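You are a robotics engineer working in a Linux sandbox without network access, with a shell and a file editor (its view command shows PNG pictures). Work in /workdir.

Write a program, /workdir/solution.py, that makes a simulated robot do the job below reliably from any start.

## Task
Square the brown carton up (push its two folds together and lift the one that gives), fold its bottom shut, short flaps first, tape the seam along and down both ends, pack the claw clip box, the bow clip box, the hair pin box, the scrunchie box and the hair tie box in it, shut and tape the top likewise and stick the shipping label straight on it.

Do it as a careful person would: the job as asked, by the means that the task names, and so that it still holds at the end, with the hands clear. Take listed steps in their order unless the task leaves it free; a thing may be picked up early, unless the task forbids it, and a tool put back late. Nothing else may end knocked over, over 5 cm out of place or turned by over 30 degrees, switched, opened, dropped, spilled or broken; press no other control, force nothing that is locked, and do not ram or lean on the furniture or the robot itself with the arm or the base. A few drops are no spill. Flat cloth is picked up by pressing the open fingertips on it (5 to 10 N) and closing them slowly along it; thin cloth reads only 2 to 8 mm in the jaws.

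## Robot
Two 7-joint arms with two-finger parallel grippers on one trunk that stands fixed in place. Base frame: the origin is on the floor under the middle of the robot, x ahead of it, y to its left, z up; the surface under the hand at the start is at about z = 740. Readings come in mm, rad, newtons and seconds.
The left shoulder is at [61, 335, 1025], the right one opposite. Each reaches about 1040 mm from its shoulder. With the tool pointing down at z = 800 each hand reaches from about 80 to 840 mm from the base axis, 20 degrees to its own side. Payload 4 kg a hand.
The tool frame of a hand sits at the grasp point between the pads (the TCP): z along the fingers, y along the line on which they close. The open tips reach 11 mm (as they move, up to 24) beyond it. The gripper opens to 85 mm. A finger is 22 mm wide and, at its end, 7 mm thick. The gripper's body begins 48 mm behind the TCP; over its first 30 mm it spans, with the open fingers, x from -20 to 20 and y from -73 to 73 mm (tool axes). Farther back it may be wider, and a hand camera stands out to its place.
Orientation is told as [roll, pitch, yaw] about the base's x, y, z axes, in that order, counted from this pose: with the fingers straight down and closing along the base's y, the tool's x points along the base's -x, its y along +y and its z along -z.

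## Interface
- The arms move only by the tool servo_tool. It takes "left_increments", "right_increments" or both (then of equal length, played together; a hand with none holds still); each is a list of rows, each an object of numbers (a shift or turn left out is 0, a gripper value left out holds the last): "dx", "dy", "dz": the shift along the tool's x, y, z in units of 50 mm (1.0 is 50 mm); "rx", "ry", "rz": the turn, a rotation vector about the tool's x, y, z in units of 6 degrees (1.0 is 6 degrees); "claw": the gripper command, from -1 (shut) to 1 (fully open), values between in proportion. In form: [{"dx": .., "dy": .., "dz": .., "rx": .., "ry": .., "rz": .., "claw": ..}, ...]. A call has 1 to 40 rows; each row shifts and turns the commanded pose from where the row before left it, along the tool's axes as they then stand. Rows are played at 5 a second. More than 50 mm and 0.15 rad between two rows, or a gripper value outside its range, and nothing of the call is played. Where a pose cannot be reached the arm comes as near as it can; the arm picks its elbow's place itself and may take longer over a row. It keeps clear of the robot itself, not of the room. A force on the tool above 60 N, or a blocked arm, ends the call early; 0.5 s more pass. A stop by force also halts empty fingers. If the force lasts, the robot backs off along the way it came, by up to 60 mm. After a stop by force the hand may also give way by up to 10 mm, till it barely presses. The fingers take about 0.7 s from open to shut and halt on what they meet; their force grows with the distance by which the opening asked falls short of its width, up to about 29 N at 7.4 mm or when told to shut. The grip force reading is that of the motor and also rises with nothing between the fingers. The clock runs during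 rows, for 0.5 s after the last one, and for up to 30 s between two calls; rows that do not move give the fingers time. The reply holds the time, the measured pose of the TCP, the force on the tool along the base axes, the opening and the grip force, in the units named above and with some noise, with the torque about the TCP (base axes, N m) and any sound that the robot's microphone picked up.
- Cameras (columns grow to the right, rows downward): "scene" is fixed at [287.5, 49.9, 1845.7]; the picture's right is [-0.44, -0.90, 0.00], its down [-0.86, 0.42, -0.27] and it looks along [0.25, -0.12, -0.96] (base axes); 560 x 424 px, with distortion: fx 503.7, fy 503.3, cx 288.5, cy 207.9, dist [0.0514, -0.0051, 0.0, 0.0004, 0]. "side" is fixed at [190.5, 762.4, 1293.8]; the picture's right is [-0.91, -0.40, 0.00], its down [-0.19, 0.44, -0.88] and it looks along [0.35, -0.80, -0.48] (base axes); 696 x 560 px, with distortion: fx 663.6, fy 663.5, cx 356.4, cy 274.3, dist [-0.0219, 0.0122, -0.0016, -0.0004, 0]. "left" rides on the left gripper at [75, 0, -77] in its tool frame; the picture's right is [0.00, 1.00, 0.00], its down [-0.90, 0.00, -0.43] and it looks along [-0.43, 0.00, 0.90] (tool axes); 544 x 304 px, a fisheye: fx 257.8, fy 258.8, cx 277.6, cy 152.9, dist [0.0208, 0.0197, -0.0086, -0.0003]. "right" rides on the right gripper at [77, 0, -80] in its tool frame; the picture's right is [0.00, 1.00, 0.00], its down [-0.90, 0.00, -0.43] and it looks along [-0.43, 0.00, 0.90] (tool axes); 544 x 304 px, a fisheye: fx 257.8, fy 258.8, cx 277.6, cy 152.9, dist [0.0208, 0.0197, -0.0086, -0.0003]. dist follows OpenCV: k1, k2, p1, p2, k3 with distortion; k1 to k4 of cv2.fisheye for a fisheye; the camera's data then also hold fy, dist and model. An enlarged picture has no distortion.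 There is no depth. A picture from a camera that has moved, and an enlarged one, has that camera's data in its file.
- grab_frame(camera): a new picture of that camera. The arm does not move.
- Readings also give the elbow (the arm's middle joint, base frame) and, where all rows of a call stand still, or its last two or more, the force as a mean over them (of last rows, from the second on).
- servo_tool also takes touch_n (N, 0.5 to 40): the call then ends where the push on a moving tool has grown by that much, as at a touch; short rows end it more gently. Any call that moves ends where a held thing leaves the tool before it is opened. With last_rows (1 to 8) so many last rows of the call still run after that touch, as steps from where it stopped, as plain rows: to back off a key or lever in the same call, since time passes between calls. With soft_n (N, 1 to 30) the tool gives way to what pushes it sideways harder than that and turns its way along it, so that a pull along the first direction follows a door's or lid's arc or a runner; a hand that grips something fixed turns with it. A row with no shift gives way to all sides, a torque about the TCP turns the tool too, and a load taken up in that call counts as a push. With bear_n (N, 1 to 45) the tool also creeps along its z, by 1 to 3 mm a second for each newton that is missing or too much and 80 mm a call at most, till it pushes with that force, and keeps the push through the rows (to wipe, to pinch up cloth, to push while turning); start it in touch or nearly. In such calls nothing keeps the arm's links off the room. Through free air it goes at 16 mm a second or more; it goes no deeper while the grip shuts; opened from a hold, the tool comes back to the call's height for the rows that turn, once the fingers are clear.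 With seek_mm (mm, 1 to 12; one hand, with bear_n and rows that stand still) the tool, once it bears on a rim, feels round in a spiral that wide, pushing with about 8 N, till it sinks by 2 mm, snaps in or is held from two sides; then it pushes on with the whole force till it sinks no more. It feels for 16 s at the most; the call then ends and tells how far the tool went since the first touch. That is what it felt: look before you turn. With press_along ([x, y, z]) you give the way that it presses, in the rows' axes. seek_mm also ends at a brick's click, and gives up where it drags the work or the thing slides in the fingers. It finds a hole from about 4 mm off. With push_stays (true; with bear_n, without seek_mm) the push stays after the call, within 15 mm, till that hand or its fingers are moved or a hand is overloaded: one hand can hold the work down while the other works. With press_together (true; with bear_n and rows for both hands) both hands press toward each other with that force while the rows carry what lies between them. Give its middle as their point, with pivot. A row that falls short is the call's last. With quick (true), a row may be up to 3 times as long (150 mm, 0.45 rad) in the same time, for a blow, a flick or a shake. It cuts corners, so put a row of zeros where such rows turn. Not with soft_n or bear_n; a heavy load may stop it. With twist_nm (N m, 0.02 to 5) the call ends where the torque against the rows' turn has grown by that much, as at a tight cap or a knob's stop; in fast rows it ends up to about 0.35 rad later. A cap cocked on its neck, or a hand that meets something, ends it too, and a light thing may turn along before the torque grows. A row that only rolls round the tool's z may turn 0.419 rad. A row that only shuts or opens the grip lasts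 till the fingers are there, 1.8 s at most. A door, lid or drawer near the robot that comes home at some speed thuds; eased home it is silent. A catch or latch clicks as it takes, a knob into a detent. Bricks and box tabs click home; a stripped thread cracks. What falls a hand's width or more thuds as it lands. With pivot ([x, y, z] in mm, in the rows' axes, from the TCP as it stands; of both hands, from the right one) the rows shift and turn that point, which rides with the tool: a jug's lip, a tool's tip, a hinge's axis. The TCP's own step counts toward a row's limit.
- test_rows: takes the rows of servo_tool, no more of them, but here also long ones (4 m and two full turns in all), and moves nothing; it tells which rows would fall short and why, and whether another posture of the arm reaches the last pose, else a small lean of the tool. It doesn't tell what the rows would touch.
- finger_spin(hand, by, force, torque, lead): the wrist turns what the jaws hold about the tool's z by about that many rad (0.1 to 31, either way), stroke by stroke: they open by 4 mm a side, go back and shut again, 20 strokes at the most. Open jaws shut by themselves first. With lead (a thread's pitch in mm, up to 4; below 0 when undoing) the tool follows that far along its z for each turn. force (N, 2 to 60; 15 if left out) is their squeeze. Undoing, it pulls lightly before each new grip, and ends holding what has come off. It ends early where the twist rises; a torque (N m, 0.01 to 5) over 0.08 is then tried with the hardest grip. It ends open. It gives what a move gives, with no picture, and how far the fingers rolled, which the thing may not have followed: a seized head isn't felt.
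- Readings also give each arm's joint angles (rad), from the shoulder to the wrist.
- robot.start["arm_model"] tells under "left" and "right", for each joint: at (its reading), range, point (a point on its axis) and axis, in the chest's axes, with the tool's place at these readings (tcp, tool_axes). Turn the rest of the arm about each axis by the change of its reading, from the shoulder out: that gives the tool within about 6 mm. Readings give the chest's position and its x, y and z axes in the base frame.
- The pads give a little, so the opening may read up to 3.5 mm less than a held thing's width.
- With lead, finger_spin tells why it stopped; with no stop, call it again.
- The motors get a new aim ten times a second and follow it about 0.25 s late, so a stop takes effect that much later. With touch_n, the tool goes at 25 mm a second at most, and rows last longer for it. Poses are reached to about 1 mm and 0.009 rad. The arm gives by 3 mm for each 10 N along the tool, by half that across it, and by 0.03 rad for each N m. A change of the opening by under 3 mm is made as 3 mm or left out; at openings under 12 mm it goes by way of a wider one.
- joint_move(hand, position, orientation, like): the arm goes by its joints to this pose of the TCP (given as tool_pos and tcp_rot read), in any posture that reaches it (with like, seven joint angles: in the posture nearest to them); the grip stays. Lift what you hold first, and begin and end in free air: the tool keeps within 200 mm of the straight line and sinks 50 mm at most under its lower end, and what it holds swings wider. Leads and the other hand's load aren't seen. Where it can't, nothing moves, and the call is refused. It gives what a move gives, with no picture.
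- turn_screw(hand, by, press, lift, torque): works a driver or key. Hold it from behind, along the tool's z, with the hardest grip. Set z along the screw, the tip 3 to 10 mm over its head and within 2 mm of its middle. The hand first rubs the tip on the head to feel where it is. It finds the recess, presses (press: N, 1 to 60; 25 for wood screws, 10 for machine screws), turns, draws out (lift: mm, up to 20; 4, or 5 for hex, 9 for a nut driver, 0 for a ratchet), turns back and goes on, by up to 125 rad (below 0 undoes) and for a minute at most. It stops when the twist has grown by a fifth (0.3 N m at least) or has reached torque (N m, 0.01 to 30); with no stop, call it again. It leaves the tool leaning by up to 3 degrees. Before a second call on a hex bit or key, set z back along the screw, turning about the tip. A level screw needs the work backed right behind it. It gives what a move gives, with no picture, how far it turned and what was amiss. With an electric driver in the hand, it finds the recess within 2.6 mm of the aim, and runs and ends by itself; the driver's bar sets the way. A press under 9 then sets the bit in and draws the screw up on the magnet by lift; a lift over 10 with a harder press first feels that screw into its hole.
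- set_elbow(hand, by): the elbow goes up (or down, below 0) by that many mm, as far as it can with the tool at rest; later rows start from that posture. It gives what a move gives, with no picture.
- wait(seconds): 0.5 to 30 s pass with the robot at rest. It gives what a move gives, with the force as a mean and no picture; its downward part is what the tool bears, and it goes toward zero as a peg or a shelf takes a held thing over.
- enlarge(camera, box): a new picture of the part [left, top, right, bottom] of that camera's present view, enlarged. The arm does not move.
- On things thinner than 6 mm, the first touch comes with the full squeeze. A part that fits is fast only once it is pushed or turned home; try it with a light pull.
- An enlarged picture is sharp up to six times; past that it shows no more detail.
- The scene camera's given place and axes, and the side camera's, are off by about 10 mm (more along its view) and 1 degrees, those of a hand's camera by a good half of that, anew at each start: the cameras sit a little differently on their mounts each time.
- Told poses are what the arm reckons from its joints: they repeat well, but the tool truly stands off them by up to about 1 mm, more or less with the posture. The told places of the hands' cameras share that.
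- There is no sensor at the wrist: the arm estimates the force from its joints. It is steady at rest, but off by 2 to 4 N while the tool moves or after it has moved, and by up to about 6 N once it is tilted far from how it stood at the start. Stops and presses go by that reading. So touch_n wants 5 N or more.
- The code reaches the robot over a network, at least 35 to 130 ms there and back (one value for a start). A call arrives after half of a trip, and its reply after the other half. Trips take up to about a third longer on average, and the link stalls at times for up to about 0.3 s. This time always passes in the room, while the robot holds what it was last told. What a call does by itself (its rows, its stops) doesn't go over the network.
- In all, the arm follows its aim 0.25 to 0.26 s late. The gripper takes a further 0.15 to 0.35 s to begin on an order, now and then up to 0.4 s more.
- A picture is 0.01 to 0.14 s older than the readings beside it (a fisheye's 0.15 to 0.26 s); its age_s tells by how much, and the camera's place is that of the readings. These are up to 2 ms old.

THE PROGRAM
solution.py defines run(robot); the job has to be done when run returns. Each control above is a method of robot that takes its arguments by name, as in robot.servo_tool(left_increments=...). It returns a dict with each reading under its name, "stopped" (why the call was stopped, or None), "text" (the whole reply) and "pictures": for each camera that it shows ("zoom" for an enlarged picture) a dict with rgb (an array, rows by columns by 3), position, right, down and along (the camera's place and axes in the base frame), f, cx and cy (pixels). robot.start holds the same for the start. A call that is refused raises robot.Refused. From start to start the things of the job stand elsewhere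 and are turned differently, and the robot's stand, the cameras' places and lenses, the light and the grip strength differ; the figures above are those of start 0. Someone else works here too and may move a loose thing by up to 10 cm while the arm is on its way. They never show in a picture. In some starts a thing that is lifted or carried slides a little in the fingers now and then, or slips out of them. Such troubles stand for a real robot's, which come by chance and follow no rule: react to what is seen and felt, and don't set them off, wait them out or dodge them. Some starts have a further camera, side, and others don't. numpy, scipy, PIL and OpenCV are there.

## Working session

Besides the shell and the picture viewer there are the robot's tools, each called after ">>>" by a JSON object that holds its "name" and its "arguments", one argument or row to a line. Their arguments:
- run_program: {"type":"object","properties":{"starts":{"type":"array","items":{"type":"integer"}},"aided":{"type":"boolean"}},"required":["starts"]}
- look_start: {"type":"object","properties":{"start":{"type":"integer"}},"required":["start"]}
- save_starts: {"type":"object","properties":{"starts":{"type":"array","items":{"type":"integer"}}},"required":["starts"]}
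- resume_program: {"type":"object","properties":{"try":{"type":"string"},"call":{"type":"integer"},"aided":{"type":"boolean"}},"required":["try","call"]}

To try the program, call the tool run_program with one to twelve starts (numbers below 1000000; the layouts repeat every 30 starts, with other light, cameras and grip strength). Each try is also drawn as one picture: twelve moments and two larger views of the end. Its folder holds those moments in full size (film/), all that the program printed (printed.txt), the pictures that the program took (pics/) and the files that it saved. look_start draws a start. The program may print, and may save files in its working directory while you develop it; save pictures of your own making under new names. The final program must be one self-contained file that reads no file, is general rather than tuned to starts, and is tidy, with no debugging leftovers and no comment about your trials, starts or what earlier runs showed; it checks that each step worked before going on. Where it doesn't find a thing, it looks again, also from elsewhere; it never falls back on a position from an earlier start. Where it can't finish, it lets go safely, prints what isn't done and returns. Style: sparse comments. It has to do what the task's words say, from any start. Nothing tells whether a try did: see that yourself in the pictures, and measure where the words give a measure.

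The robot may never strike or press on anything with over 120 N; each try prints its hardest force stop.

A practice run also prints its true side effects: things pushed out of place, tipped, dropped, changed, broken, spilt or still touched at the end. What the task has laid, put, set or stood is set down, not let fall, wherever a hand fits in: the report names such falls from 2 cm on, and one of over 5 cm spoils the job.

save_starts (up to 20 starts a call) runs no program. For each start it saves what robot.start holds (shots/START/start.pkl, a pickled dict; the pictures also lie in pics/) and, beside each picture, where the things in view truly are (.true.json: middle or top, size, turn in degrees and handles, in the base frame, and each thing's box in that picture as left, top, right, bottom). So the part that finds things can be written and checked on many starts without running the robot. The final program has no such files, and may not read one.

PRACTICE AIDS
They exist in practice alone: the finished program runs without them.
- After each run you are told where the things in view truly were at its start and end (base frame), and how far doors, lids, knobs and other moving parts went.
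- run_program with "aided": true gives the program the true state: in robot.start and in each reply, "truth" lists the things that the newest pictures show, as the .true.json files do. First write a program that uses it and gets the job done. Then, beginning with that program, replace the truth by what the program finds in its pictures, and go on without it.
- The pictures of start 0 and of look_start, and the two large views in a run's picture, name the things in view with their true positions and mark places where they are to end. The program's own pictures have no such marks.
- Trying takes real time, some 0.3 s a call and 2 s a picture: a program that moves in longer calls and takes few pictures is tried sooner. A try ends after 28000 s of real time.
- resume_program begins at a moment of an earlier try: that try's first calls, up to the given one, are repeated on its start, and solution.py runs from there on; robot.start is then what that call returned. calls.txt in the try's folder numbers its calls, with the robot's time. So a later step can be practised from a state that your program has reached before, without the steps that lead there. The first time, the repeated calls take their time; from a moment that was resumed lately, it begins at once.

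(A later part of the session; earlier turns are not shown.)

```bash
cd /workdir && cat src/core.py src/geo.py
```

```text
import re
from contextlib import contextmanager, suppress
from copy import copy

import cv2
import numpy as np
from scipy.spatial.distance import cdist
from scipy.spatial.transform import Rotation

DEG = np.pi/180
X, Y, Z = np.eye(3)
DOWN = np.diag([-1., 1., -1.])
HANDS = ('left', 'right')
TABLE, NEAREST_EDGE, NEAREST_WALL = 740., 190., -500.
NO_LOAD = np.zeros((0, 4))


class Failed(Exception):
    pass


class NoWay(Failed):
    pass


def V(*a):
    return np.array(a, float)


def norm(v):
    return np.linalg.norm(v, axis=-1)


def unit(v):
    return v/norm(v)[..., None]


def level(v):
    return unit(V(v[0], v[1], 0))


def heading(deg):
    return V(np.cos(deg*DEG), np.sin(deg*DEG), 0)


def bearing(v):
    return np.arctan2(v[1], v[0])/DEG


def across(v):
    return np.cross(Z, v)


def wrap(deg, period=360):
    return (deg+period/2) % period-period/2


def at_height(p, z):
    return V(p[0], p[1], z)


def turn(axis, deg):
    return Rotation.from_rotvec(unit(axis)*deg*DEG).as_matrix()


def placed(points, places, yaws):
    """The points, turned and shifted to each of the places."""
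    turns = Rotation.from_rotvec(np.outer(yaws*DEG, Z)).as_matrix()
    return np.einsum('kij,...j->k...i', turns, points)+places.reshape(-1, *[1]*(points.ndim-1), 3)


def rotvec(R):
    return Rotation.from_matrix(R).as_rotvec()


def frame(z, x):
    z = unit(z)
    x = unit(x-z*(z @ x))
    return np.column_stack([x, np.cross(z, x), z])


def first_good(options, score, good=30):
    """The first option that scores well, or else the best."""
    scored = []
    for option in options:
        scored.append((score(option), option))
        if scored[-1][0] >= good:
            return option
    return max(scored, key=lambda s: s[0])[1]


def balls_at(poses, balls):
    return np.array([np.c_[p+balls[:, :3] @ R.T, balls[:, 3]] for p, R in poses])


def tip_reach(gap):
    return 24.3-57*(1-np.sqrt(1-(gap/114-.103)**2))


def at_tip(tip, R, gap=0.):
    return tip-R[:, 2]*tip_reach(gap), R


def shift(pose, d):
    return pose[0]+d, pose[1]


def steps_between(a, b, step, angle):
    return max(1, int(np.ceil(max(norm(b[0]-a[0])/step, norm(rotvec(a[1].T @ b[1]))/DEG/angle)-1e-6)))


def line(a, b, n):
    w = rotvec(a[1].T @ b[1])
    return [(a[0]+(b[0]-a[0])*k/n, a[1] @ Rotation.from_rotvec(w*k/n).as_matrix()) for k in range(1, n+1)]


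def dense(start, ways, step=40., angle=8.):
    """Fills in rows between the given poses, equally many for each hand."""
    out = {h: [] for h in ways}
    for k in range(max(map(len, ways.values()))):
        ends = {h: (out[h][-1] if out[h] else start[h], w[min(k, len(w)-1)]) for h, w in ways.items()}
        n = max(steps_between(*e, step, angle) for e in ends.values())
        for h, e in ends.items():
            out[h] += line(*e, n)
    return out


class Arm:
    """Kinematics for many postures at once."""
    WRIST = V((0, 0, -309, 58), (0, 0, -215, 50))
    RADII = V(58, 60, 52, 52, 58, 50, 48)
    HAND = V((-10, 0, -108, 47), (0, 42, -65, 30), (0, -42, -65, 30), (84, 0, -102, 21), (58, 0, -157, 35))

    def __init__(self, start, hand):
        m = start['arm_model'][hand]
        origin, axes = V(*start['chest position']), np.array(start['chest axes']).T
        self.zero = V(*m['at'])
        self.low, self.high = np.array(m['range']).T
        self.points = np.array(m['point']) @ axes.T+origin
        self.axes = unit(np.array(m['axis'])) @ axes.T
        self.tcp, self.tool = axes @ m['tcp']+origin, axes @ np.array(m['tool_axes']).T
        self.cross = np.array([np.cross(a, np.eye(3)).T for a in self.axes])
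        self.shoulder = self.points[1]
        self.load, self.gap, self.bend = NO_LOAD, 85., 0

    def forward(self, Q):
        d = (Q-self.zero)[:, :, None, None]
        turns = np.eye(3)+np.sin(d)*self.cross+(1-np.cos(d))*(self.cross @ self.cross)
        R, t = np.tile(np.eye(3), (len(Q), 1, 1)), np.zeros((len(Q), 3))
        P, A = [], []
        for i in range(7):
            P.append(R @ self.points[i]+t)
            A.append(R @ self.axes[i])
            R = R @ turns[:, i]
            t = P[-1]-R @ self.points[i]
        return R @ self.tcp+t, R @ self.tool, np.stack(P, 1), np.stack(A, 1)

    def motion(self, Q):
        """The tool's pose, and how it moves with each joint."""
        p, R, P, A = self.forward(Q)
        return p, R, np.concatenate([np.cross(A, p[:, None]-P)/300, A], 2)

    def solve(self, Q, pose, rounds):
        """Moves the joints as little as possible, as the arm's own control does."""
        for k in range(rounds+1):
            p, R, Jt = self.motion(Q)
            e = np.c_[(pose[0]-p)/300, rotvec(pose[1] @ R.transpose(0, 2, 1))]
            if k == rounds:
                return Q, norm(e)
            dq = (Jt @ np.linalg.solve(Jt.transpose(0, 2, 1) @ Jt+1e-3*np.eye(6), e[..., None]))[..., 0]
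            dq *= np.minimum(1, .4/(np.abs(dq).max(1, keepdims=True)+1e-9))
            Q = np.clip(Q+dq, self.low, self.high)

    def comfort(self, Q):
        """The margin from the joints' ends, from singular postures, and from a wrist that is straight or bent to the wrong side."""
        ends, agility = np.minimum(Q-self.low, self.high-Q).min(1), np.linalg.svd(self.motion(Q)[2], compute_uv=False)[:, -1]
        return np.minimum.reduce([250*ends, 400*agility-25, 12+70*np.abs(Q[:, 5])*(self.bend*Q[:, 5] >= 0)])

    def elbow(self, joints):
        return self.forward(joints[None])[2][0, 3]

    def hand(self):
        return np.r_[[(0, 0, 0, 22+.35*self.gap)], self.HAND, self.load]

    def balls(self, Q):
        """Middles and radii of balls that cover the links, the fingertips, the hand and its load."""
        p, R, P, _ = self.forward(Q)
        shoulder, elbow, wrist, flange = P[:, 1], P[:, 3], P[:, 5], P[:, 6]
        links = np.stack([.4*shoulder+.6*elbow, elbow, (2*elbow+wrist)/3, (elbow+2*wrist)/3, wrist, (wrist+flange)/2, flange], 1)
        hand = self.hand()
        return np.concatenate([links, p[:, None]+hand[:, :3] @ R.transpose(0, 2, 1)], 1), np.r_[self.RADII, hand[:, 3]]


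class Room:
    """What the arms must keep clear of: the table, the wall on its right, the shelf above it, and boxes around things."""

    def __init__(self):
        self.boxes = {}
        self.put('pole', V(-35, 0, 0), 0, (80, 80, 1200))
        self.set_corner(NEAREST_EDGE, NEAREST_WALL)

    def set_corner(self, edge, wall):
        self.edge, self.wall = edge, wall
        self.boxes['shelf'] = V(edge+830, 0, 1930), np.eye(3), V(300, 1500, 500)

    def put(self, name, middle, yaw, size):
        self.boxes[name] = at_height(middle, TABLE), turn(Z, yaw), V(size[0]/2, size[1]/2, size[2])

    def drop(self, thing):
        self.boxes = {name: box for name, box in self.boxes.items() if name.split()[0] != thing}

    def distance(self, P, skip=()):
        d = P[..., 1]-self.wall
        if 'table' not in skip:
            d = np.minimum(d, P[..., 2]-TABLE)
        for name, (middle, R, half) in self.boxes.items():
            if name.split()[0] not in skip:
                o = np.abs((P-middle) @ R)-half
                d = np.minimum(d, norm(np.maximum(o, 0))+np.minimum(o.max(-1), 0))
        return d


class Bot:
    """Moves the arms along poses, each a place and a rotation matrix."""

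    def __init__(self, robot):
        self.robot, self.last = robot, robot.start
        self.arm = {h: Arm(robot.start, h) for h in HANDS}
        self.room = Room()
        self.random = np.random.default_rng(0)
        self.aim = {h: self.pose(h) for h in HANDS}
        self.heard, self.carrying, self.reserved = '', set(), NO_LOAD

    def call(self, name, **args):
        try:
            reply = getattr(self.robot, name)(**args)
        except self.robot.Refused as reason:
            raise Failed(str(reason))
        if 'left_tool_pos' in reply:
            self.last = reply
            for h in HANDS:
                self.arm[h].gap = self.gap(h)
        self.room.wall += 15*('right upper arm leant' in reply['text'])
        self.heard += ' '.join(row for row in reply['text'].split('\n') if row.startswith('heard'))
        return reply

    def pose(self, h):
        return V(*self.last[h+'_tool_pos']), Rotation.from_euler('xyz', self.last[h+'_tcp_rot']).as_matrix() @ DOWN

    def joints(self, h):
        return V(*self.last[h+'_joint angles'])

    def force(self, h):
        return V(*self.last[h+'_wrist_force'])

    def gap(self, h):
        return self.last[h+'_finger_gap']

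    def lag(self, h):
        """How far the tool stands off its aim, which grows with the force on it."""
        return self.pose(h)[0]-self.aim[h][0]

    def wait(self, seconds):
        self.call('wait', seconds=seconds)

    def rows(self, h, path, gap):
        rows, (p, R) = [], self.aim[h]
        for q, S in path:
            values = np.r_[R.T @ (q-p)/50, rotvec(R.T @ S)/DEG/6]
            rows.append(dict(zip(('dx', 'dy', 'dz', 'rx', 'ry', 'rz'), values.tolist())))
            p, R = q, S
        if gap is not None:
            rows[0]['claw'] = float(np.clip(gap/42.5-1, -1, 1))
        return rows

    def rows_off_wall(self, path, least=90):
        """How many rows surely leave the right elbow clear of the wall."""
        arm, Q = self.arm['right'], self.joints('right')[None]
        for k, pose in enumerate(path):
            before, Q = Q, arm.solve(Q, pose, 2)[0]
            least += 30*norm(Q-before)[0]
            if arm.elbow(Q[0])[1] < self.room.wall+least:
                return k
        return len(path)

    def mind_wall(self, path):
        """Raises the elbow where it nears the wall; tells how many rows may be played."""
        if self.rows_off_wall(path[:4]) < len(path[:4]):
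            self.call('set_elbow', hand='right', by=300)
            if not self.rows_off_wall(path[:1], 70):
                raise Failed('the right elbow would meet the wall')
        return max(1, self.rows_off_wall(path))

    def free_elbow(self):
        """Takes a right elbow that has come too near the wall off it, by the joints."""
        arm, here = self.arm['right'], self.joints('right')
        if arm.elbow(here)[1] < self.room.wall+75:
            goals = np.clip(here+self.random.normal(0, .15, (400, 7)), arm.low+.15, arm.high-.15)
            free = np.mean([self.clearance('right', Q, None, False) for Q in np.linspace(here, goals, 5)[1:]], 0)
            self.jump('right', goals[np.argmax(free+np.minimum(arm.balls(goals)[0][:, 1, 1], self.room.wall+140))])

    def play(self, paths, gaps, **options):
        """Plays the rows; tells whether an expected touch ended them."""
        done, total = 0, len(next(iter(paths.values())))
        while done < total:
            n = min(40, total-done)
            if 'right' in paths:
                n = self.mind_wall(paths['right'][done:done+n])
            part = {h: p[done:done+n] for h, p in paths.items()}
            increments = {h+'_increments': self.rows(h, p, gaps.get(h)) for h, p in part.items()}
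            reply = self.call('servo_tool', **increments, **options)
            done += n
            short = [row for row in reply['text'].split('\n') if 'out of reach' in row]
            trouble = reply['stopped'] or (short and short[0])
            if not trouble:
                self.aim.update({h: p[-1] for h, p in part.items()})
                continue
            # A stop takes the push out of both arms.
            idle = {h: self.aim[h] for h in HANDS if h not in paths}
            self.aim = {h: self.pose(h) for h in HANDS}
            if 'as much as was asked' in trouble:
                return True
            if 'left the tool' not in trouble or any(h+' hand' in trouble for h in self.carrying):
                raise Failed(trouble)
            for h, aim in idle.items():
                self.go(h, aim)
            row = done-n+int(re.search(r'\d+', trouble)[0])
            return self.play(dense(self.aim, {h: p[row-1:] for h, p in paths.items()}), gaps, **options)
        return False

    def go(self, h, *poses, step=40., angle=8., gap=None, **options):
        return self.play(dense(self.aim, {h: poses}, step, angle), {h: gap}, **options)

    def both(self, *pairs, step=40., angle=8., **options):
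        ways = {h: [pair[i] for pair in pairs] for i, h in enumerate(HANDS)}
        return self.play(dense(self.aim, ways, step, angle), {}, **options)

    def nudge(self, h, d, **options):
        return self.go(h, shift(self.aim[h], d), **options)

    def grip(self, h, gap):
        self.play({h: [self.aim[h]]*6}, {h: gap})

    @contextmanager
    def kept_free(self, balls):
        """Reserves these balls for the other arm's work."""
        self.reserved = balls
        try:
            yield
        finally:
            self.reserved = NO_LOAD

    def clearance(self, h, Q, touch, alone):
        """With touch, the hand is at work: it may meet the table and the things named."""
        B, r = self.arm[h].balls(Q)
        free = self.room.distance(B)-r
        if touch is not None:
            free[:, 5:7] = self.room.distance(B[:, 5:7], touch)-r[5:7]
            free[:, 7] = 1e3
            free[:, 8:] = self.room.distance(B[:, 8:], ('table', *touch))-r[8:]+15
            apart = (cdist(B.reshape(-1, 3), self.reserved[:, :3])-self.reserved[:, 3]).min(1, initial=1e3).reshape(free.shape)
            free = np.minimum(free, apart-r+15*(np.arange(len(r)) > 6))
        free[:, 1] = np.minimum(free[:, 1], B[:, 1, 1]-self.room.wall-85)
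        for side, arm in self.arm.items():
            trunk = np.linspace(at_height(arm.shoulder, 700), arm.shoulder, 6)
            free[:, 3:] = np.minimum(free[:, 3:], norm(B[:, 3:, None]-trunk).min(2)-r[3:]-55)
            if side != h and not alone:
                other, radii = arm.balls(self.joints(side)[None])
                free = np.minimum(free, (norm(B[:, :, None]-other[0])-radii).min(2)-r+15)
        return free.min(1)

    def hand_room(self, poses):
        """How near the gripper comes to anything but the table and the carton."""
        B = balls_at(poses, Arm.HAND)
        return (self.room.distance(B[..., :3], ('table', 'carton'))-B[..., 3]).min()

    def follow(self, h, Q, start, route, touch=None, alone=False):
        """Where each posture ends on this route, and its least margin on the way."""
        arm, margin = self.arm[h], np.full(len(Q), 1e3)
        for pose in dense({h: start}, {h: route}, 50, 10)[h]:
            Q, miss = arm.solve(Q, pose, 3)
            margin = np.minimum.reduce([margin, arm.comfort(Q), self.clearance(h, Q, touch, alone), 100-miss*2e4])
        return Q, margin

    def sweep(self, h, joints, route, balls=None):
        """The balls that the arm passes through on this route."""
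        arm, Q, passed = self.arm[h], joints[None], []
        for pose in dense({h: route[0]}, {h: route}, 50, 10)[h]:
            Q = arm.solve(Q, pose, 3)[0]
            middles, radii = arm.balls(Q)
            passed.append(np.c_[middles[0], radii][:balls])
< truncated lines 392-410 >
...hoose(self, h, routes, touch=('carton',)):
        """A route that the arm can take as it stands, or else the easiest."""
        route = first_good(routes, lambda r: self.directly(h, r, touch), 25)
        return route if self.directly(h, route, touch) >= 25 else first_good(routes, lambda r: self.ease(h, r, touch, False))

    def ladder(self, h, pose):
        """Poses above this one, from the lowest in which the hand is well clear of all things down to itself."""
        poses, balls = [], self.arm[h].hand()
        for z in range(0, 181, 30):
            poses.insert(0, shift(pose, z*Z))
            if (self.room.distance(poses[0][0]+balls[:, :3] @ pose[1].T)-balls[:, 3]).min() > 45:
                break
        return poses

    def stage(self, h, route, gap=None, touch=('carton',), alone=False):
        """Goes to the route's first pose, in a posture that is good for all of it."""
        first, pace = route[0], dict(step=25, angle=5) if len(self.arm[h].load) else {}
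        best = self.directly(h, route, touch, alone)
        if best < 25:
            here = self.joints(h)[None]
            self.go(h, first_good(self.ladder(h, self.aim[h]), lambda p: self.follow(h, here, self.aim[h], [p], touch)[1][0], 5), **pace)
            enough = min(25, self.ease(h, route, touch, alone)-8)
            route = [first_good(self.ladder(h, first), lambda p: self.ease(h, [p]+route, touch, alone), enough)]+route
            best = self.change_posture(h, route, touch, alone)
        self.go(h, route[0], first, gap=gap, **pace)
        return best

    def change_posture(self, h, route, touch, alone):
        for _ in range(8):
            best = self.directly(h, route, touch, alone)
            if best >= 25:
                return best
            Q, margin = first_good((self.postures(h, route, touch, alone) for _ in range(4)), lambda found: found[1].max(), 10)
            margin = np.minimum(margin, self.clearance(h, Q, None, False)+10)
            if best > np.clip(margin.max()-7, -10, 18):
                return best
            if margin.max() > -10:
                self.swing(h, Q[margin > min(margin.max()-4, 32)])
        raise NoWay(f'the {h} arm has no clear way')

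    def swing(self, h, goals):
        """Goes by the joints to one of these postures, in legs so short that the arm keeps to the planned way."""
        arm, here = self.arm[h], self.joints(h)
        goals = goals[self.random.integers(len(goals), size=400)]
        astray = self.random.normal(0, np.linspace(0, .6, 400)[:, None], goals.shape)
        via = np.clip((here+goals)/2+astray, arm.low+.3, arm.high-.3)
        free = V(*[self.clearance(h, Q, None, False) for Q in np.r_[np.linspace(here, via, 16), np.linspace(via, goals, 16)]])
        lengths = np.abs([via-here, goals-via]).max(2)
        flips_load = (np.minimum(via[:, 5]*here[5], goals[:, 5]*here[5]) < .4*abs(here[5]))*(len(arm.load) > 0)
        i = np.argmin(lengths.sum(0)*(1+20*np.exp(-free/20).mean(0))+2*(np.abs(goals[:, 5]) > 1.75)+6*flips_load)
        if free[:, i].min() < min(0, free[0, i], free[-1, i])-8:
            return
        for a, b, length in zip((here, via[i]), (via[i], goals[i]), lengths[:, i]):
            for posture in np.linspace(a, b, int(length)+2)[1:]:
                if not self.jump(h, posture):
                    return

    def stage_both(self, pairs, gap):
        """Each arm leaves room for the other's elbow."""
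        routes = {h: [pair[i] for pair in pairs] for i, h in enumerate(HANDS)}
        Q, margin = self.postures('right', routes['right'], ('carton',), True)
        inward = V(*[self.arm['right'].elbow(joints)[1]+330 for joints in Q])
        joints = Q[np.argmax(np.minimum(margin, 30)-.03*np.abs(inward))]
        for h, other in (HANDS, HANDS[::-1]):
            with self.kept_free(self.sweep(other, joints, routes[other], 3)-(0, 0, 0, 25)):
                self.stage(h, routes[h], gap, alone=True)
            joints = self.joints(h)

    def ease_both(self, pairs):
        return min(self.ease(h, [pair[i] for pair in pairs]) for i, h in enumerate(HANDS))

    def resting_place(self, h):
        return V(430, 330 if h == 'left' else max(-400, self.room.wall+215), 1110)

    def park(self, h, gap=None):
        poses = [(self.resting_place(h), frame(-Z, heading(yaw))) for yaw in (0, 60, -60, 120, -120)]
        self.stage(h, [max(poses, key=lambda pose: min(self.directly(h, [pose]), 40))], gap)
        if abs(self.arm[h].elbow(self.joints(h))[1]) < 270:
            self.call('set_elbow', hand=h, by=300)

    def jump(self, h, posture):
        (place,), (R,), *_ = self.arm[h].forward(posture[None])
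        angles = Rotation.from_matrix(R @ DOWN.T).as_euler('xyz')
        try:
            reply = self.call('joint_move', hand=h, position=place.tolist(), orientation=angles.tolist(), like=posture.tolist())
        except Failed:
            return False
        self.aim[h] = self.pose(h)
        if reply['stopped']:
            raise Failed(reply['stopped'])
        return np.abs(self.joints(h)-posture).max() < .4


LONG, SHORT, HIGH, FLAP, FLAT = 213.5, 153.5, 95., 73., 357.
TOP_UPSIDE_DOWN, TOP_UPRIGHT = TABLE+FLAP+HIGH+1, TABLE+HIGH
GUN_AXIS, LABEL_HEIGHT, TRAY_FLOOR = TABLE+29, TABLE+75, TABLE+4
BOXES = {'claw clip box': V(85, 46, 34), 'bow clip box': V(80, 50, 26), 'hair pin box': V(70, 36, 20),
         'scrunchie box': V(54, 54, 34), 'hair tie box': V(75, 40, 28)}
# Two stacks in the middle, clear of the short flaps' swing: how far aside, at what height, and whether held by its length.
PACKING = {'claw clip box': (-27, TABLE+4), 'bow clip box': (-28, TABLE+38), 'hair pin box': (38, TABLE+7.5, True),
           'scrunchie box': (42, TABLE+27.5), 'hair tie box': (-4, TABLE+64)}


def lean(n, r, deg):
    """Fingers toward n, the hand standing back along r by deg, its camera on the outer side."""
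    c, s = np.cos(deg*DEG), np.sin(deg*DEG)
    return frame(n*c-r*s, -n*s-r*c)


def touching(point, normal, R, gap=0.):
    """The pose in which the fingertips just meet a face."""
    return at_tip(point+normal*(10*abs(R[:, 0] @ normal)+(gap/2+6)*abs(R[:, 1] @ normal)), R, gap)


def on_flap(hinge, inward, angle, R, out=55):
    c, s = np.cos(angle*DEG), np.sin(angle*DEG)
    normal = Z*s-inward*c
    return touching(hinge+out*(Z*c+inward*s)+2*normal, normal, R)


def viewpoint(target, along, distance, up):
    """The tool pose whose camera looks at the target, with up at the picture's top."""
    R = frame(along, up) @ turn(Y, 25.5)
    return target-unit(along)*distance-R @ V(76, 0, -78), R


def lifted(pair, height):
    return [shift(pose, height*Z) for pose in pair]


STANCES = [(side, outward) for outward in (0, 10, 20) for side in (1, -1)]


def beside_fold(u, side, outward):
    return turn(u, -outward) @ frame(-Z, side*across(u))


def sliding(start, end, reach, side):
    """One hand's poses that press on the flat carton and take it from one place and yaw to another."""

    def pose(k, height):
        u = heading(start[1]+k*wrap(end[1]-start[1]))
        return at_tip(start[0]+k*(end[0]-start[0])+reach*u+height*Z, beside_fold(u, side, 0))

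    return [pose(0, 150), pose(0, 20), *[pose(k, 3) for k in np.linspace(0, 1, 7)], pose(1, 150)]


def at_folds(fold, u, stance, angle, press, height=0.):
    """Both hands on the flat carton's folds while the right one rises by angle.

    They start leaning outward, so that the edges of their tips push between the two layers.
    """
    v, upright = across(u), beside_fold(u, *stance)
    fold = fold+Z*stance[1]*.17
    diagonal = (210+147*np.cos(angle*DEG))*u+147*np.sin(angle*DEG)*Z
    back = np.interp(angle, (60, 90), (15, 38))
    over = turn(v, np.interp(angle, (24, 50, 90), (15, -12, -21)))
    left, right = turn(v, -back) @ upright, over @ upright
    depth = np.interp(angle, (24, 50), (1.5-height, 12))
    return [at_tip(fold+(press-7)*u+(7*np.sin(back*DEG)+np.interp(angle, (24, 50), (height, 1.2)))*Z, left),
            at_tip(fold+diagonal+5*Z+7*over @ u-press*unit(diagonal)+depth*right[:, 2], right)]


def at_right_wall(fold, u, angle, stance):
    c, s = np.cos(angle*DEG), np.sin(angle*DEG)
    return at_tip(fold+(216+max(147*c, 127*c))*u+(127*s+3)*Z, beside_fold(u, *stance))


def turning(start, end, h, tilt, slope, side):
    """One hand's poses that come to an end wall, carry the carton from start to end, and leave it.

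    Start and end hold a place, the long axis and a roll: 0 lying, 90 bottom up, 180 lying again, 270 upright.
    """
    (a, u, roll), (b, w, next_roll) = start, end

    def pose(k, half, raised=0.):
        rolled = (next_roll-roll)*k
        axis = turn(Z, wrap(bearing(w)-bearing(u))*k) @ u
        bottom = turn(axis, -roll-rolled) @ -across(axis)
        height = (HIGH/2+FLAP*(bottom[2] > 0))*abs(bottom[2])+(SHORT/2+1.75)*norm(bottom[:2])
        middle = at_height(a+(b-a)*k, TABLE+height+raised)-20*(next_roll == 270)*bottom
        n = axis if h == 'left' else -axis
        return touching(middle-n*half, -n, lean(n, turn(axis, tilt-rolled) @ Z, slope) @ turn(Z, side), 56)

    def over(k):
        return shift(pose(k, 150), Z*(1000-pose(k, 150)[0][2]))

    hold, lift = LONG/2-3.25, 1.5+7*(next_roll != roll)
    return ([over(0), pose(0, 135), pose(0, 118)],
            [pose(0, hold)]+[pose(k, hold, lift) for k in np.linspace(0, 1, 19)]+[pose(1, hold, -1)],
            [pose(1, 113), pose(1, 135), over(1)])


def at_short_flaps(place, t, top, angle):
    return [on_flap(at_height(place, top-6)-n*LONG/2, n, angle, lean(n, Z, np.interp(angle, (20, 90), (92, 72)))) for n in (-t, t)]


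def at_long_flaps(place, t, top, angle, slope, aside=0.):
    g, slope, out = across(t), np.interp(angle, (0, 80), (72, slope)), np.interp(angle, (30, 80), (55, 46))
    return [on_flap(at_height(place, top-2)-n*(SHORT/2+aside), n, angle, lean(n, Z, slope), out) for n in (-g, g)]


def in_long_flaps(place, t, top, angle):
    g = across(t)
    return [on_flap(at_height(place, top-2)+n*SHORT/2, n, angle, lean(-n, Z, 75), 58) for n in (g, -g)]


def on_seam(place, t, top, along, aside):
    return at_tip(at_height(place+along*t, top), turn(t, aside) @ frame(-Z, t), 50)


def beside_seam(place, t, top):
    g = across(t)
    return at_tip(at_height(place+10*t-58*g, top+4), turn(g, -15) @ frame(lean(g, Z, 55)[:, 2], t))


def gun_grip(slant, reach=181., depth=3.):
    """The tool's pose in the gun's axes, which stand at the roller: x from the handle, z along the roller."""
    return V(-reach, 30, depth), frame(X*np.sin(slant*DEG)-Z*np.cos(slant*DEG), X)


SAGGED = gun_grip(38, 194)


def gun_balls(grip):
    """Balls that cover the gun, in the tool's axes."""
    balls = V((0, 0, 0, 28), (-108, 58, 0, 56), (-275, 30, 0, 25))
    return np.c_[(balls[:, :3]-grip[0]) @ grip[1], balls[:, 3]]


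def holding(origin, axes, grip):
    return origin+axes @ grip[0], axes @ grip[1]


def held(pose, grip):
    axes = pose[1] @ grip[1].T
    return pose[0]-axes @ grip[0], axes


def off_its_edge(gun, home, side, about):
    """Takes a gun that stands on its edge by the roll, and sets it down leaning toward its proper side."""
    up = np.sign(gun[1][2, 1])
    grip = V(-110, 56+34*up, 0), frame(-up*Y, side*X)
    middle, axes = home[0]+home[1] @ V(-150, 30, 0), turn(Z, about) @ home[1] @ turn(X, 50*up)
    pick = holding(*gun, grip)
    rest = holding(at_height(middle-axes @ V(-150, 30, 0), TABLE+68-37*up), axes, grip)
    return [shift(pick, -110*pick[1][:, 2]), pick], [pick], [shift(pick, 130*Z), shift(rest, 130*Z), rest, shift(rest, -90*rest[1][:, 2])]


def off_its_back(gun, home, side, about):
    """Raises the end of the handle till the gun hangs from it, and lays the gun back on its other side."""

    def pose(where, rise, x, slant=0., lift=0.):
        along, nose = level(where[1][:, 0]), at_height(where[0]+30*where[1][:, 1], GUN_AXIS+lift)
        nose[0] -= min(rise, 40)*np.interp(nose[0], (600, 740), (0, 2))
        return nose-262*turn(across(along), rise) @ along, turn(across(along), -slant) @ frame(-Z, x*along)

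    first, last = pose(gun, 60, side, 0, 110), pose(home, 65, -side, 10, 90)
    halfway = (first[0]+last[0])/2, turn(Z, about) @ line(first, last, 2)[0][1]
    down = [pose(home, rise, -side, rise*.65) for rise in range(65, -1, -13)]
    return ([pose(gun, 0, side, 0, 110), pose(gun, 0, side)], [pose(gun, rise, side) for rise in range(20, 81, 20)],
            [first, halfway, last, shift(down[0], 90*Z), *down, shift(down[-1], 120*Z)])


def hanging(t, tilt):
    return frame(across(t), -(Z*np.cos(tilt*DEG)+t*np.sin(tilt*DEG)))


# Places of the roller: along the seam, above the top, and the gun's tilt.
TAPE_START = (-148, 0, 0), (-142, -42, 0), (-130, -42, 0)
TAPE_FIRST_END = (-109, -42, 0), (-110, -2, 0), (-116, 10, 0), (-112, 18, 0), (-100, 18, 0), (-100, 7.5, 0), (-68, 7.5, 0)
TAPE_TOP = (20, 7.5, 10), (95, 8, 40)
TAPE_FAR_END = (104, 8, 50), (112, 13, 52), (124, 8, 57), (126, -14, 62), (108, -16, 62), (108, -51, 62)
TAPE_LEAVE = (150, -50, 44), (155, 60, 25), (60, 70, 0)
TAPE_PASS = TAPE_START, TAPE_FIRST_END, TAPE_TOP, TAPE_FAR_END, TAPE_LEAVE


def taping(place, t, top, grip, *stretches):
    return [holding(at_height(place+a*t, top+z), hanging(t, tilt), grip) for s in stretches for a, z, tilt in s]


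def before_taping(place, t, top, grip):
    return holding(at_height(place-120*t+110*across(t), top+60), hanging(t, 0), grip)


def toppling(box, size, spot, way, side):
    (middle, axes), i = box, np.abs(box[1][2, :2]).argmax()
    up, n = axes[:, i]*np.sign(axes[2, i]), way*axes[:, 2]
    grip = at_tip(-12*Z, frame(-Z, side*Y), size[2])
    leaning = turn(Z, bearing(n)) @ turn(Y, np.arctan(size[2]/size[i])/DEG+11)
    pick = holding(middle+up*size[i]/2, frame(up+Z, n), grip)
    leant = holding(spot+leaning @ V(-size[2]/2, 0, size[i]), leaning, grip)
    out = shift(leant, -35*leant[1][:, 2])
    return [shift(pick, -90*pick[1][:, 2]), pick, shift(pick, 90*Z), shift(leant, 90*Z), leant, out, shift(out, 70*Z)]


def label_pinch(side):
    """The tool's pose in the label's axes (x toward its far end, z up), pointing side degrees to the right of x."""
    d = heading(-side)
    return at_tip(V(-33, min(side, 45)*12/45, 0), frame(d, across(d)))


def peeling(middle, axes, side):
    axes = frame(Z, axes[:, 0])
    pinch, along = holding(middle, axes, label_pinch(side)), axes[:, 0]
    before = shift(pinch, -60*pinch[1][:, 2])
    return [shift(before, 130*Z), before, pinch, shift(pinch, 50*(Z-along)), shift(pinch, 200*Z-70*along)]


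def label_place(place, t):
    return at_height(place+37.5*across(t), TOP_UPRIGHT)


def laying(place, t, pinch):
    """The label is held sloping, so that its far end meets the carton first."""
    axes = turn(across(t), 25) @ frame(Z, t)
    low = holding(label_place(place, t)+22*Z-33*t+33*axes[:, 0], axes, pinch)
    out = shift(low, -35*low[1][:, 2])
    return [shift(low, 100*Z), shift(low, 45*Z), low, out, shift(out, 90*Z)]
```

```bash
cd /workdir && sed -n 385,415p src/core.py; cat src/vision.py src/shapes.py
```

```text
    def sweep(self, h, joints, route, balls=None):
        """The balls that the arm passes through on this route."""
        arm, Q, passed = self.arm[h], joints[None], []
        for pose in dense({h: route[0]}, {h: route}, 50, 10)[h]:
            Q = arm.solve(Q, pose, 3)[0]
            middles, radii = arm.balls(Q)
            passed.append(np.c_[middles[0], radii][:balls])
        return np.concatenate(passed)

    def postures(self, h, route, touch, alone):
        seeds = self.random.uniform((-1.8, 0, -2, .5, -2.8, -1.9, -2.9), (1.8, 1.9, 2, 2.4, 2.8, 1.9, 2.9), (128, 7))
        seeds[0] = self.joints(h)
        Q, miss = self.arm[h].solve(seeds, route[0], 25)
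        Q = Q[np.argsort(miss)[:max(1, np.sum(miss < 2e-3))]]
        return Q, self.follow(h, Q, route[0], route, touch, alone)[1]

    def ease(self, h, route, touch=('carton',), alone=True):
        """The margin that the best posture keeps on this route."""
        return self.postures(h, route, touch, alone)[1].max()

    def directly(self, h, route, touch=('carton',), alone=False):
        """The margin kept by going to the route in a straight line and along it."""
        q, there = self.follow(h, self.joints(h)[None], self.aim[h], route[:1])
        return min(there[0]+10, self.follow(h, q, route[0], route, touch, alone)[1][0])

    def choose(self, h, routes, touch=('carton',)):
        """A route that the arm can take as it stands, or else the easiest."""
        route = first_good(routes, lambda r: self.directly(h, r, touch), 25)
        return route if self.directly(h, route, touch) >= 25 else first_good(routes, lambda r: self.ease(h, r, touch, False))

    def ladder(self, h, pose):


# Hue and its tolerance, least and most strength of colour, all told from the grey that goes with the table's wood.
COLOURS = {'grey': (0, 360, -1, .15), 'white': (0, 360, -1, .15), 'wood': (8, 25, .15, .4), 'card': (5, 11, .4, 9), 'tape': (2, 11, .75, 9),
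           'blue': (182, 14, .25, 9), 'claw clip box': (233, 25, .17, 9), 'bow clip box': (-53, 25, .15, 9),
           'hair pin box': (156, 14, .25, 9), 'scrunchie box': (22, 8, .5, 9), 'hair tie box': (118, 22, .14, 9)}
MAP_CORNER, MAP_CELL = V(120, -860, 0), 3.
MAP = MAP_CORNER+MAP_CELL*np.moveaxis(np.mgrid[:340, :560, :1][..., 0], 0, -1)


def block(x, y, z):
    return V(*[(a, b, c) for a in x for b in y for c in z])


def cuboid(size):
    return block(*np.outer(size, (-.5, .5)))


def drum(x, y, radius, z):
    return V(*[(x+radius*np.cos(a), y+radius*np.sin(a), c) for a in np.arange(32)*np.pi/16 for c in z])


def ramp(x, width):
    return np.clip(.5+x/width, 0, 1)


class View:
    """A hand camera's picture, the rays of its pixels and their colours."""

    def __init__(self, picture, pose, gap):
        self.rgb, self.pose, self.gap = picture['rgb'], pose, gap
        self.told = picture['position'], np.column_stack([picture[k] for k in ('right', 'down', 'along')])
        self.focus, self.centre, self.bend = V(picture['f'], picture['fy']), V(picture['cx'], picture['cy']), V(*picture['dist'])
        self.local = self.unbend(np.dstack(np.indices(self.rgb.shape[:2])[::-1]))
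        r, g, b = np.log(cv2.GaussianBlur(np.float32(self.rgb), (0, 0), .8)+3).transpose(2, 0, 1)
        self.light, self.tint = (r+g+b)/3, r-b+1j*(g-(r+b)/2)
        self.bright = ramp(self.light-np.percentile(self.light, 80)+.5, .3)
        self.settle(np.zeros(6), 0, 30)

    def unbend(self, pixels):
        d = (pixels-self.centre)/self.focus
        angles = np.linspace(0, 1.3, 200)
        r = norm(d)[..., None]+1e-9
        angle = np.interp(r, angles*np.polyval([*self.bend[::-1], 1], angles**2), angles)
        return np.concatenate([d/r*np.sin(angle), np.cos(angle)], -1)

    def mounted(self, error):
        p, R = self.told
        return p+R @ error[:3], R @ Rotation.from_rotvec(error[3:]*DEG).as_matrix()

    def settle(self, error, wood, margin=3):
        """Takes the error of the camera's mount and the tint of the wood into account."""
        self.place, self.axes = self.mounted(error)
        self.rays = np.float32(self.local @ self.axes.T)
        colour = self.tint-wood+(.28+.04j)
        self.hue, self.strength = np.angle(colour)/DEG, np.abs(colour)
        half, (p, R) = self.gap/2, self.pose
        finger = block((-11, 11), (half, half+13), (-20, tip_reach(self.gap))), np.r_[block((-14, 14), (half, half+25), [-18]), block((-20, 20), (0, half/5+62), [-55])]
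        self.clear = self.outside([p+(part*(1, side, 1)) @ R.T for part in finger for side in (1, -1)], self.rays) > margin
        self.clear &= self.light > 2.5

    def within(self, low, high):
        """The same view, without what lies beyond the table's corners."""
        part = copy(self)
        spots = (self.place+self.rays*(TABLE-self.place[2])/np.minimum(self.rays[..., 2:], -.01))[..., :2]
        part.clear = self.clear & np.all((spots > low[:2]+8) & (spots < high[:2]-8), -1)
        return part

    def outside(self, parts, rays):
        """How many pixels each ray passes outside of these convex parts."""
        nearest = np.inf
        for part in parts:
            d = unit(part-self.place)
            flat = d @ frame(d.mean(0), self.axes[:, 0]+.3*self.axes[:, 1])
            rim = d[cv2.convexHull(np.float32(flat[:, :2]/flat[:, 2:]), returnPoints=False)[:, 0]]
            normals = np.cross(np.roll(rim, -1, 0), rim)
            nearest = np.minimum(nearest, (np.float32(unit(normals)) @ rays.reshape(-1, 3).T).max(0))
        return self.focus[0]*nearest.reshape(rays.shape[:-1])

    def share(self, *colours):
        total = np.zeros(self.hue.shape)
        for colour in colours:
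            hue, tolerance, least, most = COLOURS[colour]
            total += np.minimum.reduce([ramp(tolerance-np.abs(wrap(self.hue-hue)), 6), ramp(self.strength-least, .1),
                                        ramp(most-self.strength, .1), self.bright+(colour != 'white')])
        return np.minimum(total, 1)

    def pixels(self, P):
        d = (P-self.place) @ self.axes
        r = norm(d[..., :2])[..., None]+1e-9
        angle = np.minimum(np.arctan2(r, d[..., 2:]), 1.3)
        return np.float32(self.centre+self.focus*d[..., :2]/r*angle*np.polyval([*self.bend[::-1], 1], angle**2))

    def sample(self, image, P):
        return cv2.remap(np.float32(image), self.pixels(P).reshape(len(P), -1, 2), None, cv2.INTER_LINEAR).reshape(P.shape[:-1])


def wood_tint(views):
    """On the table, the wood's tint lies between that of grey things and that of card."""
    spots = MAP[100:220:4, 110:430:4]+TABLE*Z
    tints = np.concatenate([(v.sample(v.tint.real, spots)+1j*v.sample(v.tint.imag, spots))[v.sample(v.clear, spots) == 1] for v in views])
    tints = tints[np.abs(tints.real-np.median(tints.real)) < .1]
    return np.median(tints.real)+1j*np.median(tints.imag)


def chart(views, z, *colours):
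    """A map of how much of these colours the views show at the height z."""
    total = weight = 0
    for v in views:
        steep = v.clear*np.maximum(-v.rays[..., 2], 0)**4
        total, weight = total+v.sample(v.share(*colours)*steep, MAP+z*Z), weight+v.sample(steep, MAP+z*Z)
    return total/(weight+.005)


def patches(mask):
    """The area, middle, yaw and width of each patch on a map."""
    mask = cv2.morphologyEx(cv2.morphologyEx(np.uint8(mask), cv2.MORPH_CLOSE, np.ones((3, 3))), cv2.MORPH_OPEN, np.ones((3, 3)))
    found = []
    for outline in cv2.findContours(mask, cv2.RETR_EXTERNAL, cv2.CHAIN_APPROX_SIMPLE)[0]:
        a, b, c, _ = MAP_CORNER+MAP_CELL*np.c_[cv2.boxPoints(cv2.minAreaRect(outline))[:, ::-1], np.zeros(4)]
        found.append((cv2.contourArea(outline)*MAP_CELL**2, (a+c)/2, bearing(max(a-b, c-b, key=norm)), min(norm(a-b), norm(c-b))))
    return found


def largest(views, z, *colours):
    found = patches(chart(views, z, *colours) > .5)
    if not found:
        raise Failed(f'no {colours[0]} in sight')
    return max(found, key=lambda patch: patch[0])


def fit(views, layers, model, guess, spread, warp=None):
    """Moves a model until its outlines lie on those in the views; also tells how well they agree.

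    The model gives convex parts for each layer; a layer names its own colours and those that surely aren't its.
    """
    sheets = []
    for v in views:
        for k, (own, foreign) in enumerate(layers):
            seen = v.share(*own)
            sheets.append((v, k, seen, v.clear & (seen+v.share(*foreign) > .6)))

    def outside(x, all_rays):
        parts = model(x)
        return [v.outside(warp(x, v, parts[k]) if warp else parts[k], rays) for (v, k, _, _), rays in zip(sheets, all_rays)]

    def near_outlines(x, width):
        step, picked = max(1, int(width/2)), []
        thinned, size = np.s_[::step, ::step], 2*int(2.5*width/step)+1
        for (v, _, seen, known), far in zip(sheets, outside(x, [s[0].rays[thinned] for s in sheets])):
            band = (cv2.morphologyEx(np.uint8(far < .7), cv2.MORPH_GRADIENT, np.ones((size, size))) > 0) & known[thinned]
            skip = band.sum()//1500+1
            picked.append((v.rays[thinned][band][::skip], seen[thinned][band][::skip], np.full(band.sum(), step*skip**.5)[::skip]))
        rays, seen, weights = zip(*picked)
        return rays, np.concatenate(seen), np.concatenate(weights)

    def misfit(x, rays, seen, width):
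        return .5-.5*np.tanh(np.concatenate(outside(x, rays))/width)-seen

    x = guess = V(*guess)
    for width in (10, 10, 5, 2.5, 1.2):
        rays, seen, weights = near_outlines(x, width)
        for _ in range(4):
            costs = V(*[np.r_[misfit(y, rays, seen, width)*weights/(3*width**.5), (y-guess)/spread] for y in [x, *(x+.05*np.eye(len(x)))]])
            step = np.linalg.lstsq((costs[1:]-costs[0]).T/.05, costs[0], rcond=None)[0]
            x = x-step/max(1, np.abs(step).max()/(2*width))
    rays, seen, _ = near_outlines(x, 2.4)
    far = np.concatenate(outside(x, rays))
    wrong = np.abs((far < 0)-seen)[np.abs(far) > 2]
    return x, 1-(wrong.sum()+20)/(len(wrong)+40)


ANY = tuple(COLOURS)
ON_TABLE, FALLEN, TUMBLED = V(99, 99, .01, .01, .01, 30), V(99, 99, 1, .6, .6, 30), V(99, 99, 30, 20, 20, 30)
IN_FINGERS = V(30, .7, 30, .5, 6, .5)
OPEN = np.zeros(4)
GOOD = .82


def carton_parts(place, yaw, roll, shear, flaps):
    """Flaps holds the angles of the short and the long pair on the side that is being worked on."""
    side, walls, parts = V(np.cos(shear*DEG), 0, np.sin(shear*DEG)), [], []
    bottom, top = (flaps, OPEN) if roll < 180 else (OPEN+90, flaps)
    for k, sign in enumerate((-1, 1, -1, 1)):
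        along, half, hinge, out, middle = (side, 75, 41.7, np.cross(Y, side), 105*X) if k < 2 else (X, 105, 45.5, Z, 75*side)
        out, middle = sign*out, sign*(middle+1.75*out)
        walls.append(middle+cuboid((2*half+1.7, 2*hinge, 3.5)) @ V(along, Y, out))
        for end, angle in ((-Y, bottom[k]*DEG), (Y, top[k]*DEG)):
            c, s = np.cos(angle), np.sin(angle)
            parts.append(middle+hinge*end+block((3-half, half-3), (0, 75.7), (-1.75, 1.75)) @ V(along, c*end-s*out, s*end+c*out))
    height = {90: 121, 270: 47.5}.get(roll, 3.5+75*side[2])
    R = turn(Z, yaw) @ turn(X, -roll)
    return [at_height(place, TABLE+height)+part @ R.T for part in [np.concatenate(walls)]+parts]


def fit_carton(views, place, axis, roll, shear, flaps):
    x, agree = fit(views, [(('card',), ('grey', 'wood', 'blue'))], lambda x: [carton_parts(x, x[2], roll, x[3], x[4:])],
                   (*place[:2], bearing(axis), shear, *flaps), V(99, 99, 30, 1.5 if roll else 30, 5, 5, 10, 10))
    return (at_height(x, TABLE), heading(x[2]), roll, x[3], x[4:]), agree*(x[3] < 120)


def search_carton(views, place, axis, rolls, shear, flaps):
    yield fit_carton(views, place, axis, rolls[0], shear, flaps)
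    _, middle, yaw, _ = largest(views, TABLE+1.2*shear, 'card')
    for roll in dict.fromkeys(rolls):
        shapes = [(angle, OPEN) for angle in (2, 35, 65, 88)] if roll == 0 else [(88, OPEN)]
        if roll % 180:
            shapes += [(88, V(90, 90, angle, angle)) for angle in (0, 50, 90)]
            shapes.sort(key=lambda shape: norm(shape[1]-flaps))
        for shape in shapes:
            for turned in (0, wrap(yaw-bearing(axis), 90)):
                yield fit_carton(views, middle, turn(Z, turned) @ axis, roll, *shape)


def fit_mount(views):
    """Finds how a camera sits on its mount, and the flat carton with it, from the carton's outline."""

    def remounted(x, view, parts):
        p, R = view.mounted(x[3:])
        return [view.place+(part-p) @ R @ view.axes.T for part in parts]

    _, middle, yaw, _ = largest(views, TABLE, 'card')
    return fit(views, [(('card',), ANY)], lambda x: [carton_parts(x, x[2], 0, 2, OPEN)],
               (*middle[:2], wrap(yaw+90, 180)-90, *[0]*6), V(99, 99, 30, 8, 8, 12, .8, .8, .8), remounted)


def fit_body(views, layers, parts, pose, spread=ON_TABLE, axes=np.eye(3)):
    """Spread tells how far the pose may shift along these axes and turn about them."""

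    def moved(x):
        return pose[0]+axes @ x[:3], Rotation.from_rotvec(axes @ x[3:]*DEG).as_matrix() @ pose[1]

    def model(x):
        p, R = moved(x)
        return [[p+part @ R.T for part in layer] for layer in parts]

    x, agree = fit(views, layers, model, np.zeros(6), spread)
    return moved(x), agree


def fit_box(views, name, pose, spread=ON_TABLE):
    return fit_body(views, [((name,), ANY)], [[cuboid(BOXES[name])]], pose, spread)


def fit_label(views, pose, axes=np.eye(3)):
    return fit_body(views, [(('white',), ('wood', 'card'))], [[cuboid((100, 70, .2))]], pose, ON_TABLE, axes)


GUN_HANDLE, GUN_ROLL = block((-294, -165), (19, 41), (-15, 15)), drum(-102, 56, 54.3, (-25, 25))
GUN_NOSE = np.r_[drum(0, 0, 12.5, (-25, 25)), block([-102], (2, 4), (-25, 25))]
# How the gun can come to lie: its turn about the handle, the rise of its nose, and the handle's height.
GUN_LIES = (0, 0, 29), (180, 6, 21), (-90, -25, 131), (-90, 20, 34), (90, 6, 17)


def fit_gun(views, pose, spread=ON_TABLE, axes=np.eye(3), ground='wood'):
    """The roll's outside is glossy and may mirror the ground, so it need not show its colour."""
    facing = unit(views[0].place-pose[0]-pose[1] @ GUN_ROLL.mean(0)) @ pose[1][:, 2]
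    hub, face = [drum(-102, 56, radius, [25.3*np.sign(facing)]) for radius in (37.6, 54.3)]
    parts = [[GUN_HANDLE, hub], [GUN_HANDLE, face]] if abs(facing) > .5 else [[GUN_HANDLE], [GUN_HANDLE, GUN_ROLL, GUN_NOSE]]
    layers = (('blue',), (ground, 'tape')), ((), (ground,)), (('blue', 'tape'), ())
    return fit_body(views, layers, parts+[[GUN_HANDLE, GUN_ROLL, GUN_NOSE]], pose, spread, axes)


def best_fit(fits, enough=.92):
    """The first of these fits that agrees well with the pictures, or else the best."""
    best = None, 0
    with suppress(Failed):
        for found in fits:
            best = max(best, found, key=lambda pair: pair[1])
            if best[1] > enough:
                break
    return best


def search_box(views, name, floor_at):
    _, middle, yaw, _ = largest(views, TABLE+25, name)
    for spread in (ON_TABLE, TUMBLED)[:len(views)]:
        for lying in (np.eye(3), turn(X, 90), turn(Z, 90) @ turn(Y, 90)):
            pose = at_height(middle, floor_at(middle)+np.abs(lying[2]) @ BOXES[name]/2), turn(Z, yaw) @ lying
            yield fit_box(views, name, pose, spread)


def search_gun(views):
    for over, rise, height in GUN_LIES:
        handles = [(middle, yaw+way) for area, middle, yaw, width in patches(chart(views, TABLE+height+14, 'blue') > .4)
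                   if area > 900 and width < 50 for way in (0, 180)]
        rolls = chart(views, TABLE+50, 'blue', 'tape', 'card')
        handles.sort(key=lambda h: -rolls[norm(MAP-h[0]-135*heading(h[1])) < 60].sum())
        for handle, yaw in handles[:2]:
            R = turn(Z, yaw) @ turn(Y, -rise) @ turn(X, over)
            yield fit_gun(views, (at_height(handle, TABLE+height)-R @ GUN_HANDLE.mean(0), R), FALLEN if over else ON_TABLE)


def search_label(views):
    found = [patch for patch in patches(chart(views, LABEL_HEIGHT, 'white') > .5) if patch[1][1] > 0 and 2000 < patch[0] < 12000]
    for _, middle, yaw, _ in sorted(found, key=lambda patch: abs(patch[0]-6500))[:4]:
        yield fit_label(views, (at_height(middle, LABEL_HEIGHT), turn(Z, wrap(yaw, 180))))


def table_corners(views):
    wood = cv2.morphologyEx(np.uint8(chart(views, TABLE, 'wood') > .5), cv2.MORPH_OPEN, np.ones((7, 7)))
    rows, columns = np.flatnonzero(wood.sum(1) > 40), np.flatnonzero(wood.sum(0) > 30)
    if len(rows) < 130 or len(columns) < 300:
        raise Failed('too little of the table is in sight')
    return MAP[rows[0], columns[0]], MAP[rows[-1], columns[-1]]


def find_tray(views):
    boxes = largest(views, TABLE+25, *BOXES)[1]
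    for area, middle, yaw, _ in patches(chart(views, TABLE+10, 'grey', *BOXES) > .5):
        if 34000 < area < 56000 and norm(middle-boxes) < 130:
            return middle, yaw
    raise Failed('no tray in sight')


def find_leaflet(views):
    """The leaflet's pose stands at the middle of its lower edge, with y toward its back."""
    parts = [[cuboid((420, 2, 318)) @ turn(X, -33).T+V(0, 87, 133), block((-210, 210), (0, 190), (0, 2))]]
    labels = cv2.connectedComponents(np.uint8(chart(views, TABLE, 'grey') > .6))[1]
    paper = MAP[labels == 1+np.bincount(labels.ravel(), minlength=2)[1:].argmax()]
    left, right = [paper[np.argmin(paper @ V(1, slope, 0))] for slope in (-.35, .35)]
    return fit_body(views, [(('grey',), ('wood',))], parts, (at_height((left+right)/2, TABLE), turn(Z, bearing(right-left))))


def stands_out(view, spots, aside):
    """How much the colour at each spot differs from that on both sides of it."""

    def colour(steps):
        around = spots[:, None]+np.outer(steps, aside)
        return np.stack([view.sample(image, around).mean(1) for image in (view.tint.real, view.tint.imag, view.light)], 1)

    middle = colour(np.arange(-8, 9, 2))
    return np.minimum(*[norm(middle-colour(side*np.arange(42, 59, 2))) for side in (1, -1)])
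```

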